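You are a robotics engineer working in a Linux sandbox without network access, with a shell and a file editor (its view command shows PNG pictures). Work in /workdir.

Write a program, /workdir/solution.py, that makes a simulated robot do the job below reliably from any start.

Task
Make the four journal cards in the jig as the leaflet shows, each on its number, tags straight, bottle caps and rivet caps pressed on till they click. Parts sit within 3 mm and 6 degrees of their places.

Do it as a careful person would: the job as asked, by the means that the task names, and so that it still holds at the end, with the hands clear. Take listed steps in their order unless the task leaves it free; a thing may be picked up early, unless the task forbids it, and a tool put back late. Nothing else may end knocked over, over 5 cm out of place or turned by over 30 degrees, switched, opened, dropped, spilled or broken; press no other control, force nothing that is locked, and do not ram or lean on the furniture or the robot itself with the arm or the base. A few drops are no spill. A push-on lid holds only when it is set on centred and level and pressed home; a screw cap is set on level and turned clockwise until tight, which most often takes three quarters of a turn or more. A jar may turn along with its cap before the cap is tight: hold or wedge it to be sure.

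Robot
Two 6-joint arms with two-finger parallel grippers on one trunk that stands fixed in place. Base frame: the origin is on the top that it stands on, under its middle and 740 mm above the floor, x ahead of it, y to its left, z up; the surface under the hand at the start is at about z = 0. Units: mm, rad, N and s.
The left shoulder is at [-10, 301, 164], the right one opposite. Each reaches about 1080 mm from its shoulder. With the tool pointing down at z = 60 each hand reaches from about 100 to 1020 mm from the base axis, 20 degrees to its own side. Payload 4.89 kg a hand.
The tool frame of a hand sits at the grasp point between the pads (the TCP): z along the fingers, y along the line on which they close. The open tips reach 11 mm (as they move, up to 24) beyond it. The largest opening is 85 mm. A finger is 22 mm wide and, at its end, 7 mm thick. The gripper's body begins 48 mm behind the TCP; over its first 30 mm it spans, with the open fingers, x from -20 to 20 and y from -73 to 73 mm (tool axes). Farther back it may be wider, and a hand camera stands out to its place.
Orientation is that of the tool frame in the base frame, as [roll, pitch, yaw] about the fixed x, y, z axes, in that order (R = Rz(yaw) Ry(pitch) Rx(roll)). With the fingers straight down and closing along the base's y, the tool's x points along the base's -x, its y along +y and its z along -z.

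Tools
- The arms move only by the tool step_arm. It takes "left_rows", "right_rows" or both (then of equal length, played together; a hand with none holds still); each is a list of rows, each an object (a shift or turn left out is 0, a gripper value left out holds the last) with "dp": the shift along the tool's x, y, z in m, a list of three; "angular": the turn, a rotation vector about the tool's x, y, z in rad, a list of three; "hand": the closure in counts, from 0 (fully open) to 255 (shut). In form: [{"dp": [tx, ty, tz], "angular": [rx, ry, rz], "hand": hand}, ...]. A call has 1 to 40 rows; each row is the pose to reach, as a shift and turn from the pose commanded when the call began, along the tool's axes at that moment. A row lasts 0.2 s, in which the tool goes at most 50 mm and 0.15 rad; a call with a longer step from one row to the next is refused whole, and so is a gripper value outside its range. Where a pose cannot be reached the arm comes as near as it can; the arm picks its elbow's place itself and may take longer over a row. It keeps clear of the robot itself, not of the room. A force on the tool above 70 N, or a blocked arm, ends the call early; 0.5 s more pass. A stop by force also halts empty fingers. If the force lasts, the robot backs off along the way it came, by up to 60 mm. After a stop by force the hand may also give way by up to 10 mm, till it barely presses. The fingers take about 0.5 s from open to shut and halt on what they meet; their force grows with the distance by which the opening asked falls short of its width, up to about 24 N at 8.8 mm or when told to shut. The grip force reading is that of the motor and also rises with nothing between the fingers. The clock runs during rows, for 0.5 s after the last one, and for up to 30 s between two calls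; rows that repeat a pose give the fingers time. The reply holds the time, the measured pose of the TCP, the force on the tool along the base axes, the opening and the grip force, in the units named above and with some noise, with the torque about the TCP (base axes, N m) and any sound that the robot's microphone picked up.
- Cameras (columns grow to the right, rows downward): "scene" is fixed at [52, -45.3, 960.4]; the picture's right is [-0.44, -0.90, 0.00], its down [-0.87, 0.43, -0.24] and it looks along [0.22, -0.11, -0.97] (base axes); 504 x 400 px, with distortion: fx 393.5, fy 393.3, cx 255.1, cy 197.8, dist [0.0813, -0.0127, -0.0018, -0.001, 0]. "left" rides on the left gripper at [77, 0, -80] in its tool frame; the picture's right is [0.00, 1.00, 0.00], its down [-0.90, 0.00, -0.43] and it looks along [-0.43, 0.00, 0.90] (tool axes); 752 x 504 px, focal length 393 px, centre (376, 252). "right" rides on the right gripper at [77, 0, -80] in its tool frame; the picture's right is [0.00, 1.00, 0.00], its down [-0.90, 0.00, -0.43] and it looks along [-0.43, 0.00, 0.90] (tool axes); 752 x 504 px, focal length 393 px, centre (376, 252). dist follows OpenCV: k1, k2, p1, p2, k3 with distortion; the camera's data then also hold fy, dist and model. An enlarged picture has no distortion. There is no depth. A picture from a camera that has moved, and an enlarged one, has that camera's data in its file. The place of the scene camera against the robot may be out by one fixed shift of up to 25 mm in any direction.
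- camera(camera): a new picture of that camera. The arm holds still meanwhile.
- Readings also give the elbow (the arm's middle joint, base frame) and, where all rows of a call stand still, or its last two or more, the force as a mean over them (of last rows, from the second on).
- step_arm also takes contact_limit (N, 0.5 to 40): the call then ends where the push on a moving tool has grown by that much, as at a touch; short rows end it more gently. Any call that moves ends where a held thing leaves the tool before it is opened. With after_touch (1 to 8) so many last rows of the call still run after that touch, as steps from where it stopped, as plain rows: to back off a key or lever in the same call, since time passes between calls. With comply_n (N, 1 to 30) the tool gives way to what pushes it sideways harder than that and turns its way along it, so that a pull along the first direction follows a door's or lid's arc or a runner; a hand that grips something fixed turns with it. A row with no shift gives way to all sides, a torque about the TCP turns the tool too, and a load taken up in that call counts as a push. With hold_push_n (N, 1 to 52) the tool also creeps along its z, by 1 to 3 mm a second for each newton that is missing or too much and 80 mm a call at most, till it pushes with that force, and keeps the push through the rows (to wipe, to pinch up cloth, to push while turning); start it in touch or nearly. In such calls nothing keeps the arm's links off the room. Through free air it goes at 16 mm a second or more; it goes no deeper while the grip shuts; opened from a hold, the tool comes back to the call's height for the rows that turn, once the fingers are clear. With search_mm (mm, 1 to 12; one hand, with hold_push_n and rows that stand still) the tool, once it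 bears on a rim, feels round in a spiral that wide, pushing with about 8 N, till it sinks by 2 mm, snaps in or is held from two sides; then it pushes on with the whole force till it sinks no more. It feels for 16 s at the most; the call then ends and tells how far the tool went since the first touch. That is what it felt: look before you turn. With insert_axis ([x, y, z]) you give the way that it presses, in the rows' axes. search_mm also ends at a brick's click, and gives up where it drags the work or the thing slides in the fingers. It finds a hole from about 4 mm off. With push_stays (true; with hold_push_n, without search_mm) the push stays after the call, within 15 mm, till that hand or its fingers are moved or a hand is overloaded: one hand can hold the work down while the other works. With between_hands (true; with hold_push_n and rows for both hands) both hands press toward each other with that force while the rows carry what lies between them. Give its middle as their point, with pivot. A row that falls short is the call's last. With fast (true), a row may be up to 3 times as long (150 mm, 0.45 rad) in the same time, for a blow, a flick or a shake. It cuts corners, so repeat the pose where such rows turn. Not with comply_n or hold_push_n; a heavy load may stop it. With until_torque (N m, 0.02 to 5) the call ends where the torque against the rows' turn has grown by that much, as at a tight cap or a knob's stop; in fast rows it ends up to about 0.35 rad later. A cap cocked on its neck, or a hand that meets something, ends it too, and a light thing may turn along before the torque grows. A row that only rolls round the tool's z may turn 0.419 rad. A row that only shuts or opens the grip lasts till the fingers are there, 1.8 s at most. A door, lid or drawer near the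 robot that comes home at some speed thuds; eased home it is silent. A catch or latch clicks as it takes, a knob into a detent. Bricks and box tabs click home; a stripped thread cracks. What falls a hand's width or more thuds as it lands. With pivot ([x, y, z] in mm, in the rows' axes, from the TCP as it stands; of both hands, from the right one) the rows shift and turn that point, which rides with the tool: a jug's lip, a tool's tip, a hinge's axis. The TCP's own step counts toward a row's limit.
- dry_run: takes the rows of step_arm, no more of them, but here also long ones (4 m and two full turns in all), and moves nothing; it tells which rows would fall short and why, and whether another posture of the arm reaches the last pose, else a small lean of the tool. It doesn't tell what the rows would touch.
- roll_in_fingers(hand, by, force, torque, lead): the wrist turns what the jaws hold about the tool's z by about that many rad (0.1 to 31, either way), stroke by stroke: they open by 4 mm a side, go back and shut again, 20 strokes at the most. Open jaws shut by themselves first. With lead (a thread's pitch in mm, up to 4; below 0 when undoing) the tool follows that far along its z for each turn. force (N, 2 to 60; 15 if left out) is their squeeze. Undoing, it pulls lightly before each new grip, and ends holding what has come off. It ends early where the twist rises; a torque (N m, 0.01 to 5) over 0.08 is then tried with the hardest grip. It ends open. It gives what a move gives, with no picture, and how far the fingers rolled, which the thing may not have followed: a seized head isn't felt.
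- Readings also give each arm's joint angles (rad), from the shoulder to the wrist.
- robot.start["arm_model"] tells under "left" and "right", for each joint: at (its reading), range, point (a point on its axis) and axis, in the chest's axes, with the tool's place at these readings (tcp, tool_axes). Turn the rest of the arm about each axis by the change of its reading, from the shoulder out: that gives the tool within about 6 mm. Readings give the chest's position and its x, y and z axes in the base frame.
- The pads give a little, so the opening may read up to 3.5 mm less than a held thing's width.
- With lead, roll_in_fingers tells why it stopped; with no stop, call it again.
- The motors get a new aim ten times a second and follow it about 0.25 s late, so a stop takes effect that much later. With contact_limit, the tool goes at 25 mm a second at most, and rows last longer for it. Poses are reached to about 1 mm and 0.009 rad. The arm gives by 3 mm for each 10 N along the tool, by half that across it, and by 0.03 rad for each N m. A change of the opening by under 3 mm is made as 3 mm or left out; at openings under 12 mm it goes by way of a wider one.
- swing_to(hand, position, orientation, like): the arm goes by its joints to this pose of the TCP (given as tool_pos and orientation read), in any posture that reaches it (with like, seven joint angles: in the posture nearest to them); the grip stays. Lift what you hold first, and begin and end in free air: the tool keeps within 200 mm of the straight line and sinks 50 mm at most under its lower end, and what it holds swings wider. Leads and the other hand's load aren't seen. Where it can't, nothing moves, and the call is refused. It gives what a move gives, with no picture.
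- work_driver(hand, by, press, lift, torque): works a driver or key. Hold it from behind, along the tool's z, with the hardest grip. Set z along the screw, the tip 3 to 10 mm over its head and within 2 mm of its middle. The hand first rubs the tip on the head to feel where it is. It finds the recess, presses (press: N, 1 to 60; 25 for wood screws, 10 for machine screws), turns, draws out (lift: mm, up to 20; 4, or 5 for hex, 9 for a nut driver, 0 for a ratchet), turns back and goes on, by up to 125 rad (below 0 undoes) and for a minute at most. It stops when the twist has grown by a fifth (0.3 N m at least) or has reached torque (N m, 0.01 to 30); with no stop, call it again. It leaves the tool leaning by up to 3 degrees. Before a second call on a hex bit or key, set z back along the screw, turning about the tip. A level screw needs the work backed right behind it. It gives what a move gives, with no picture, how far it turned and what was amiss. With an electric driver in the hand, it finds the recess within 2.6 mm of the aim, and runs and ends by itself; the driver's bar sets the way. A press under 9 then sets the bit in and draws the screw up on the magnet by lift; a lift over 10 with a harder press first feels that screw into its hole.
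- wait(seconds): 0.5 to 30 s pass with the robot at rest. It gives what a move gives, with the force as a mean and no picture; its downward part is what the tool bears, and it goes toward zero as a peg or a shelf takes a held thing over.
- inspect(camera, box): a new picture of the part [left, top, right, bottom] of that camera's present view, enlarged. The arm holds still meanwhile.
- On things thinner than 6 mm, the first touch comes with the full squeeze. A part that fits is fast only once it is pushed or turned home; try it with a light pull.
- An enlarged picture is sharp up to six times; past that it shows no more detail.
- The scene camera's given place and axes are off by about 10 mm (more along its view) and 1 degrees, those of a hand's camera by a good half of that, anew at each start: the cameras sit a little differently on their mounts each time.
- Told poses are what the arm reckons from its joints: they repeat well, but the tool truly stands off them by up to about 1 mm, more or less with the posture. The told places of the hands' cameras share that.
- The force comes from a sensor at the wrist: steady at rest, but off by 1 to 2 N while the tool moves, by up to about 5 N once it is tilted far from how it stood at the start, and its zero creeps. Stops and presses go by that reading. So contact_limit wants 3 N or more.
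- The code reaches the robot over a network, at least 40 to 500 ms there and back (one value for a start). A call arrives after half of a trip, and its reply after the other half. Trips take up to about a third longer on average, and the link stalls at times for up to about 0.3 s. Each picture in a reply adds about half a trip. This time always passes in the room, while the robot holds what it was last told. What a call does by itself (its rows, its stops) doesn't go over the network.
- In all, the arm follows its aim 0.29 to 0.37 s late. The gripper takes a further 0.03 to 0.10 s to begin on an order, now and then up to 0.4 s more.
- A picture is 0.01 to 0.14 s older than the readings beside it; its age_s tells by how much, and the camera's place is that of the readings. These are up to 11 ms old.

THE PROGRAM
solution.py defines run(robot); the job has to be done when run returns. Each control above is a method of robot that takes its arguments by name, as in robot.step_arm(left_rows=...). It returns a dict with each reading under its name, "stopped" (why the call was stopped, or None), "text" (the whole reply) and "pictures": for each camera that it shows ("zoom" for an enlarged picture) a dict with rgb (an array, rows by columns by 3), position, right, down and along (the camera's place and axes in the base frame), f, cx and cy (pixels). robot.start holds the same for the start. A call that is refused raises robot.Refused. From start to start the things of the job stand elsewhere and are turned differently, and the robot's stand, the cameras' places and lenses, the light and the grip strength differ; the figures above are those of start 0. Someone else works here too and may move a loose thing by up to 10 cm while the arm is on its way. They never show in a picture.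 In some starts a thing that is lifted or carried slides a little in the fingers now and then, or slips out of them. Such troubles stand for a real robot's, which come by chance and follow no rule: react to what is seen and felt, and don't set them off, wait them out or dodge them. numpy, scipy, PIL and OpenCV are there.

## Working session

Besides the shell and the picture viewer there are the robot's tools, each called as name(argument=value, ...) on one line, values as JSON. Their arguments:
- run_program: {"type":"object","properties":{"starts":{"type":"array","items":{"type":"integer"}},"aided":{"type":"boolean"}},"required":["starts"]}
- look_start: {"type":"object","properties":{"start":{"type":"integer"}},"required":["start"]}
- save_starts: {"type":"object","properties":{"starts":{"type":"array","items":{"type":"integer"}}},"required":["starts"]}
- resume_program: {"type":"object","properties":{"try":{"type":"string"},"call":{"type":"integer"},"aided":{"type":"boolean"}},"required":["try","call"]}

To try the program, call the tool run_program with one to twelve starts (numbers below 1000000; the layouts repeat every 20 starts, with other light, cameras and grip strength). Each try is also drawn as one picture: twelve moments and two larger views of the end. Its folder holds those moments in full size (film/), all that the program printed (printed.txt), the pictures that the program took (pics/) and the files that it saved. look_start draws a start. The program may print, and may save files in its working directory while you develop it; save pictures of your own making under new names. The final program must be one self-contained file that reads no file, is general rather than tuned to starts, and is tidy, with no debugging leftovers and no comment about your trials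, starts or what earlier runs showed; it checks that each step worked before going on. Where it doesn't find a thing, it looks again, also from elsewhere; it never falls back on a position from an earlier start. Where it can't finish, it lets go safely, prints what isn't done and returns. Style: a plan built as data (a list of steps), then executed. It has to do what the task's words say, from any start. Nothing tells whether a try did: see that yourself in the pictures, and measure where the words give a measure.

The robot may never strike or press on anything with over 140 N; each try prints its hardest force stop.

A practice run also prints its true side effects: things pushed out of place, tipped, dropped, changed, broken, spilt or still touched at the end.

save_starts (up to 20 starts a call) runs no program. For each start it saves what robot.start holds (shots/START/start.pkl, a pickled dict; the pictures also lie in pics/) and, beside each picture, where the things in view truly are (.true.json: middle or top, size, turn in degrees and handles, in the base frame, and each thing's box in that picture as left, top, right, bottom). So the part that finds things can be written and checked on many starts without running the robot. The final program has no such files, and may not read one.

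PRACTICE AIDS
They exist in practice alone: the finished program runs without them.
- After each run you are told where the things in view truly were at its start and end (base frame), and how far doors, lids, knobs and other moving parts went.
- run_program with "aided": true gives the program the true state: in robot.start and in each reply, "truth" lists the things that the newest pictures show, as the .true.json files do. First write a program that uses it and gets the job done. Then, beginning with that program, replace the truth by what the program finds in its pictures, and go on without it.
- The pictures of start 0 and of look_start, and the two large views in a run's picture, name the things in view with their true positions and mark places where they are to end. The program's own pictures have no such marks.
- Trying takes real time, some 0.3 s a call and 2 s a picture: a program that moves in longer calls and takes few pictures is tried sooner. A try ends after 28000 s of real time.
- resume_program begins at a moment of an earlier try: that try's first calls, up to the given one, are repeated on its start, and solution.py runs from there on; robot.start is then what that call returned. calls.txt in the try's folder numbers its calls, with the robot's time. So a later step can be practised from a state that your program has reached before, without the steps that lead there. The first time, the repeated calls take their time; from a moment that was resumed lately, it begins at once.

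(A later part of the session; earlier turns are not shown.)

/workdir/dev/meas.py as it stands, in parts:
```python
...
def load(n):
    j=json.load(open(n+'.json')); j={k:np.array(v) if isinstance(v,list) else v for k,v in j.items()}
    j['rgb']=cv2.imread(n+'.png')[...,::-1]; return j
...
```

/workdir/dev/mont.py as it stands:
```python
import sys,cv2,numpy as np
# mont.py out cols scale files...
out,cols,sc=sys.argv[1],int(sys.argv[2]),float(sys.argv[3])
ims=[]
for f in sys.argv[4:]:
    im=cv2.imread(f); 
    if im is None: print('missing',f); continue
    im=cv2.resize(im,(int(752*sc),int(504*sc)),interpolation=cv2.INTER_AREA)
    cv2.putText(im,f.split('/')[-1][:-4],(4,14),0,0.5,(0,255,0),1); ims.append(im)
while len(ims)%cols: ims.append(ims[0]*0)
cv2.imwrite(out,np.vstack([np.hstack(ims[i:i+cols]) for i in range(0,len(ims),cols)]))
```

View /workdir/tmp/a.png

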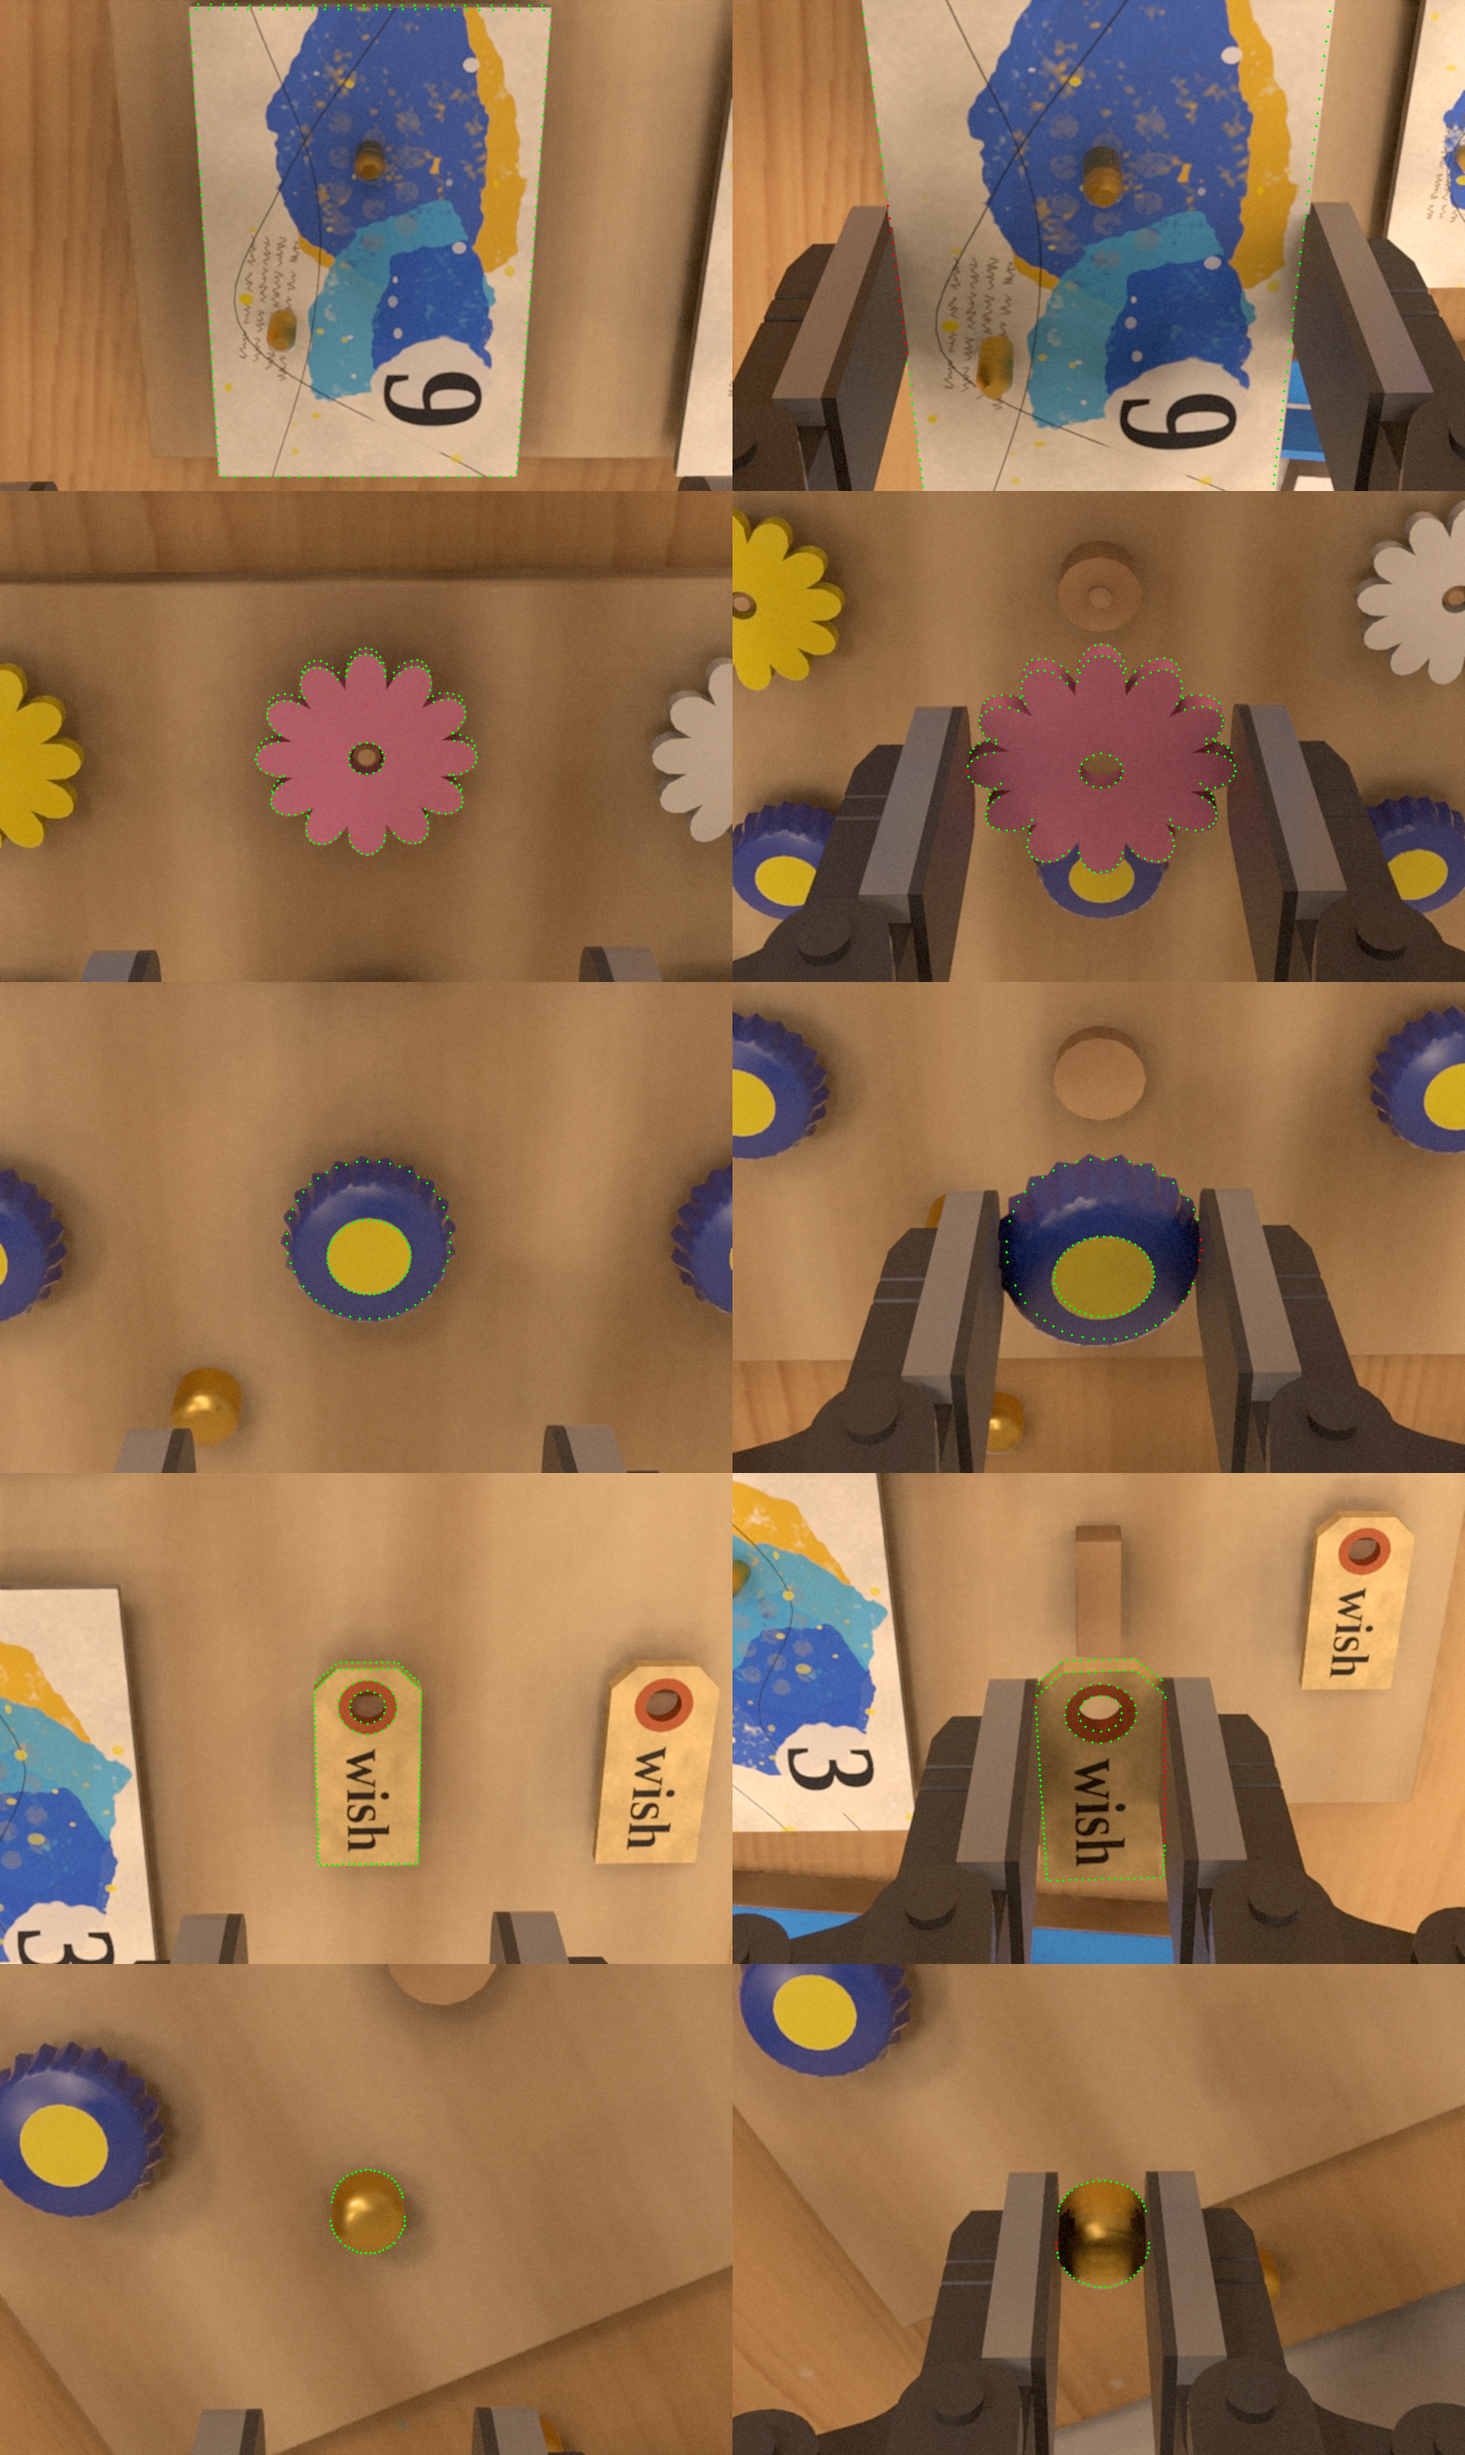

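```bash
cd /workdir; cut -c1-170 runs/009_start0/printed.txt | grep -v "^left\|^right\|^chest\|^time" | head -70; cat dev/t_room.py; python - <<'E'
import pickle,numpy as np
s=pickle.load(open('shots/0/start.pkl','rb'))
print(np.round(s['arm_model']['right']['range'],2).tolist())
E
```

```text
down [210.8, 25.0, 33.6] F [0.1, 0.0, -0.1] gap 68.4 0.0 None | []
grip [210.9, 25.0, 33.8] F [-0.1, -0.2, 0.2] gap 56.0 18.6 None | []
lift [211.0, 25.1, 83.7] F [0.1, 0.0, -0.8] gap 56.0 18.7 None | []
over [289.2, -215.6, 50.6] F [0.1, -0.3, -0.1] gap 56.0 18.3 None | []
stopped stopped in row 11 (left hand): the force on the tool changed by as muc
put [289.5, -215.1, 40.0] F [-0.5, 1.6, 0.3] gap 56.0 18.0 stopped in row 11 (left hand): the force on the tool changed by as much as was asked; the commanded pose now li
stopped in row 11 (left hand): the force on the tool changed by as much as was asked; the commanded pose now lies on the row's line, as far along as the tool got
open [289.6, -215.4, 40.2] F [0.0, 0.0, 0.0] gap 66.1 0.1 None | []
    number nine card [289.0, -215.0, 26.0] -90.0 0
down [384.5, -337.7, 38.8] F [0.2, 0.0, -0.1] gap 48.1 0.1 None | []
grip [384.6, -337.7, 38.9] F [0.0, 0.0, 0.4] gap 38.0 18.5 None | []
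lift [384.1, -337.8, 89.6] F [0.0, 0.0, -0.7] gap 38.0 18.1 None | []
over [290.0, -196.4, 58.6] F [0.3, -0.1, 0.1] gap 38.0 18.0 None | []
stopped stopped in row 12 (left hand): the force on the tool changed by as muc
put [289.9, -196.2, 45.6] F [0.1, 0.3, 1.0] gap 38.0 18.4 stopped in row 12 (left hand): the force on the tool changed by as much as was asked; the commanded pose now lie
stopped in row 12 (left hand): the force on the tool changed by as much as was asked; the commanded pose now lies on the row's line, as far along as the tool got
open [289.8, -196.2, 45.6] F [-0.1, -0.1, 0.1] gap 46.1 0.1 None | []
    pink daisy [290.0, -195.0, 25.0] -90.0 0
down [315.8, -402.9, 39.9] F [0.1, -0.4, 0.3] gap 40.0 0.0 None | []
grip [315.8, -402.9, 39.9] F [0.5, 0.1, -0.2] gap 29.2 18.4 None | []
lift [315.8, -403.3, 89.7] F [0.0, -0.2, -0.9] gap 29.2 18.4 None | []
over [290.1, -196.1, 64.9] F [0.0, 0.4, -0.1] gap 29.2 19.0 None | []
stopped stopped in row 11 (left hand): the force on the tool changed by as muc
put [290.1, -196.5, 54.7] F [0.3, 0.0, 0.8] gap 29.2 18.7 stopped in row 11 (left hand): the force on the tool changed by as much as was asked; the commanded pose now lie
stopped in row 11 (left hand): the force on the tool changed by as much as was asked; the commanded pose now lies on the row's line, as far along as the tool got
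press [290.1, -196.5, 54.5] F [0.2, 0.3, 2.3] gap 29.2 18.8 None | []
press [290.3, -195.2, 51.6] F [-1.2, 2.5, 2.2] gap 29.2 18.3 None | []
press [289.9, -195.3, 51.1] F [-0.8, 4.3, 4.5] gap 29.2 18.6 None | []
press [289.7, -195.3, 50.7] F [0.8, 4.0, 5.2] gap 29.2 17.9 None | []
press [290.0, -195.4, 49.8] F [-0.3, 2.1, 7.5] gap 29.2 18.3 None | []
press [290.0, -195.6, 49.5] F [-0.4, 2.9, 9.6] gap 29.2 18.0 None | []
short [ 290.1 -196.5   44.2] [ 290.  -195.6   49.3]
press [290.0, -195.6, 49.3] F [-0.6, 2.8, 11.7] gap 29.2 18.2 None | []
press [290.0, -195.6, 49.3] F [-1.6, 4.5, 16.8] gap 29.2 18.2 None | []
ease [290.0, -195.6, 49.4] F [-0.1, 1.3, 6.2] gap 29.2 18.5 None | []
open [290.0, -195.5, 49.7] F [0.8, 0.0, -0.1] gap 38.3 0.0 None | []
short [ 290.  -195.6  110. ] [ 290.2 -196.1  104.8]
    navy bottle cap [248.0, -403.0, 19.0] -90.0 0
    brass rivet cap [285.0, -440.0, 14.0] -152.0 0
    navy bottle cap [290.0, -195.0, 32.0] -88.0 0
    brass rivet cap [290.0, -507.0, 5.0] -166.0 0
down [362.1, 59.6, 40.3] F [-0.2, 0.0, 0.2] gap 28.4 0.1 None | []
grip [362.1, 59.6, 40.3] F [0.2, 0.2, 0.1] gap 18.0 19.5 None | []
lift [362.0, 59.6, 89.6] F [0.2, -0.3, -0.4] gap 18.0 19.0 None | []
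over [274.6, -232.6, 60.2] F [0.0, 0.0, 0.3] gap 18.0 19.0 None | []
stopped stopped in row 9 (left hand): the force on the tool changed by as much
put [274.8, -232.5, 51.8] F [0.0, 0.6, -0.3] gap 18.0 18.9 stopped in row 9 (left hand): the force on the tool changed by as much as was asked; the commanded pose now lie
stopped in row 9 (left hand): the force on the tool changed by as much as was asked; the commanded pose now lies on the row's line, as far along as the tool got
open [274.9, -232.5, 51.9] F [0.1, 0.3, -0.2] gap 23.9 0.0 None | []
    wish tag [353.0, 143.0, 19.0] -83.0 0
    wish tag [275.0, -238.0, 25.0] -90.0 0
    wish tag [402.0, 149.0, 19.0] -83.0 0
    wish tag [413.0, 60.0, 19.0] -83.0 0
down [284.9, -440.2, 34.7] F [0.5, 0.3, 0.0] gap 23.9 0.0 None | []
grip [284.9, -440.2, 34.7] F [0.2, 0.0, 0.0] gap 12.8 18.3 None | []
lift [285.1, -440.4, 84.6] F [0.1, 0.0, -0.5] gap 12.8 18.1 None | []
over [274.4, -227.0, 65.8] F [0.3, 0.4, 0.0] gap 12.8 18.3 None | []
stopped stopped in row 12 (left hand): the force on the tool changed by as muc
put [274.7, -226.7, 52.9] F [0.0, 1.2, 1.0] gap 12.8 17.6 stopped in row 12 (left hand): the force on the tool changed by as much as was asked; the commanded pose now lie
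stopped in row 12 (left hand): the force on the tool changed by as much as was asked; the commanded pose now lies on the row's line, as far along as the tool got
press [274.7, -226.7, 52.8] F [-0.2, 1.3, 4.3] gap 12.8 17.9 None | []
press [274.8, -226.7, 52.6] F [-0.4, 2.3, 6.5] gap 12.8 18.1 None | []
press [274.8, -226.8, 52.5] F [-0.9, 2.6, 8.8] gap 12.8 18.0 None | []
press [274.6, -226.5, 50.8] F [-1.6, 4.1, 10.7] gap 12.8 18.1 None | []
press [274.5, -226.7, 50.1] F [-1.0, 2.7, 10.6] gap 12.8 18.5 None | []
short [ 274.7 -226.7   43.9] [ 274.5 -226.7   50. ]
press [274.5, -226.7, 50.0] F [-1.3, 3.3, 13.5] gap 12.8 18.0 None | []
press [274.5, -226.7, 49.9] F [-1.8, 4.9, 18.0] gap 12.8 18.3 None | []
press [274.5, -226.7, 49.8] F [-2.3, 5.3, 20.2] gap 12.8 17.7 None | []
ease [274.5, -226.7, 49.8] F [-0.3, 1.7, 6.9] gap 12.8 17.9 None | []
exec(open('dev/off.py').read())
ims=[]
for i in (0,1,3,5,7,8,9,11,12,14,15,19):
    t=time.time()
    s=loadshot(sorted(glob.glob(f'runs/013_start{i}/pics/*_zoom.png'))[0],0)
    im=canvas(s); jig=find_jig(s)
    wall,c1=find_border(s,Pose.flat(400,jig.p[1]-420,0,-np.pi/2),(220,0),500,False)
    leaf,c2=find_border(s,Pose.flat(jig.p[0]+200,jig.p[1],0,0),(100,150),420,True)
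    print(i,jig.p,round(jig.yaw/DEG,1),'wall',wall.p,round(wall.yaw/DEG,1),round(c1,2),'leaf',leaf.p,round(leaf.yaw/DEG,1),round(c2,2),round(time.time()-t,1))
    draw(im,s,Thing(POCKETS,jig))
    dots(im,s,wall@np.array([[0,y,0] for y in range(-300,300,10)]))
    dots(im,s,leaf@np.array([[0,y,0] for y in range(-210,211,10)]+[[t*np.cos(LEAFLET_SLOPE),y,t*np.sin(LEAFLET_SLOPE)] for y in (-210,210) for t in range(0,298,9)]))
    u,v=np.meshgrid(np.arange(0,752,6),np.arange(0,504,6)); P=s.pose@np.dstack([(u-376)/s.focal*400,(v-252)/s.focal*400,400+0*u]); dots(im,s,P[~s.shows(P)],(0,0,255),r=0)
    ims.append(im)
sheet(ims[:9],3,w=660)
[[-2.97, 2.97], [-1.66, 1.95], [0.0, 0.0], [0.03, 2.86], [-1.15, 4.76], [-2.97, 2.97], [-3.05, 3.05]]
```

```bash
cd /workdir; python dev/mont.py tmp/a.png 2 1 runs/013_start{0,8,14,7}/pics/$(ls runs/013_start0/pics | grep zoom.png | head -1); ls runs/013_start0/pics
```

```text
missing runs/013_start8/pics/003_zoom.png
missing runs/013_start14/pics/003_zoom.png
000_left.json
000_left.png
000_right.json
000_right.png
000_scene.json
000_scene.png
003_zoom.json
003_zoom.png
007_zoom.json
007_zoom.png
008_zoom.json
008_zoom.png
009_scene.json
009_scene.png[ WARN:0@0.022] global loadsave.cpp:275 findDecoder imread_('runs/013_start8/pics/003_zoom.png'): can't open/read file: check file path/integrity
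[ WARN:0@0.022] global loadsave.cpp:275 findDecoder imread_('runs/013_start14/pics/003_zoom.png'): can't open/read file: check file path/integrity
```

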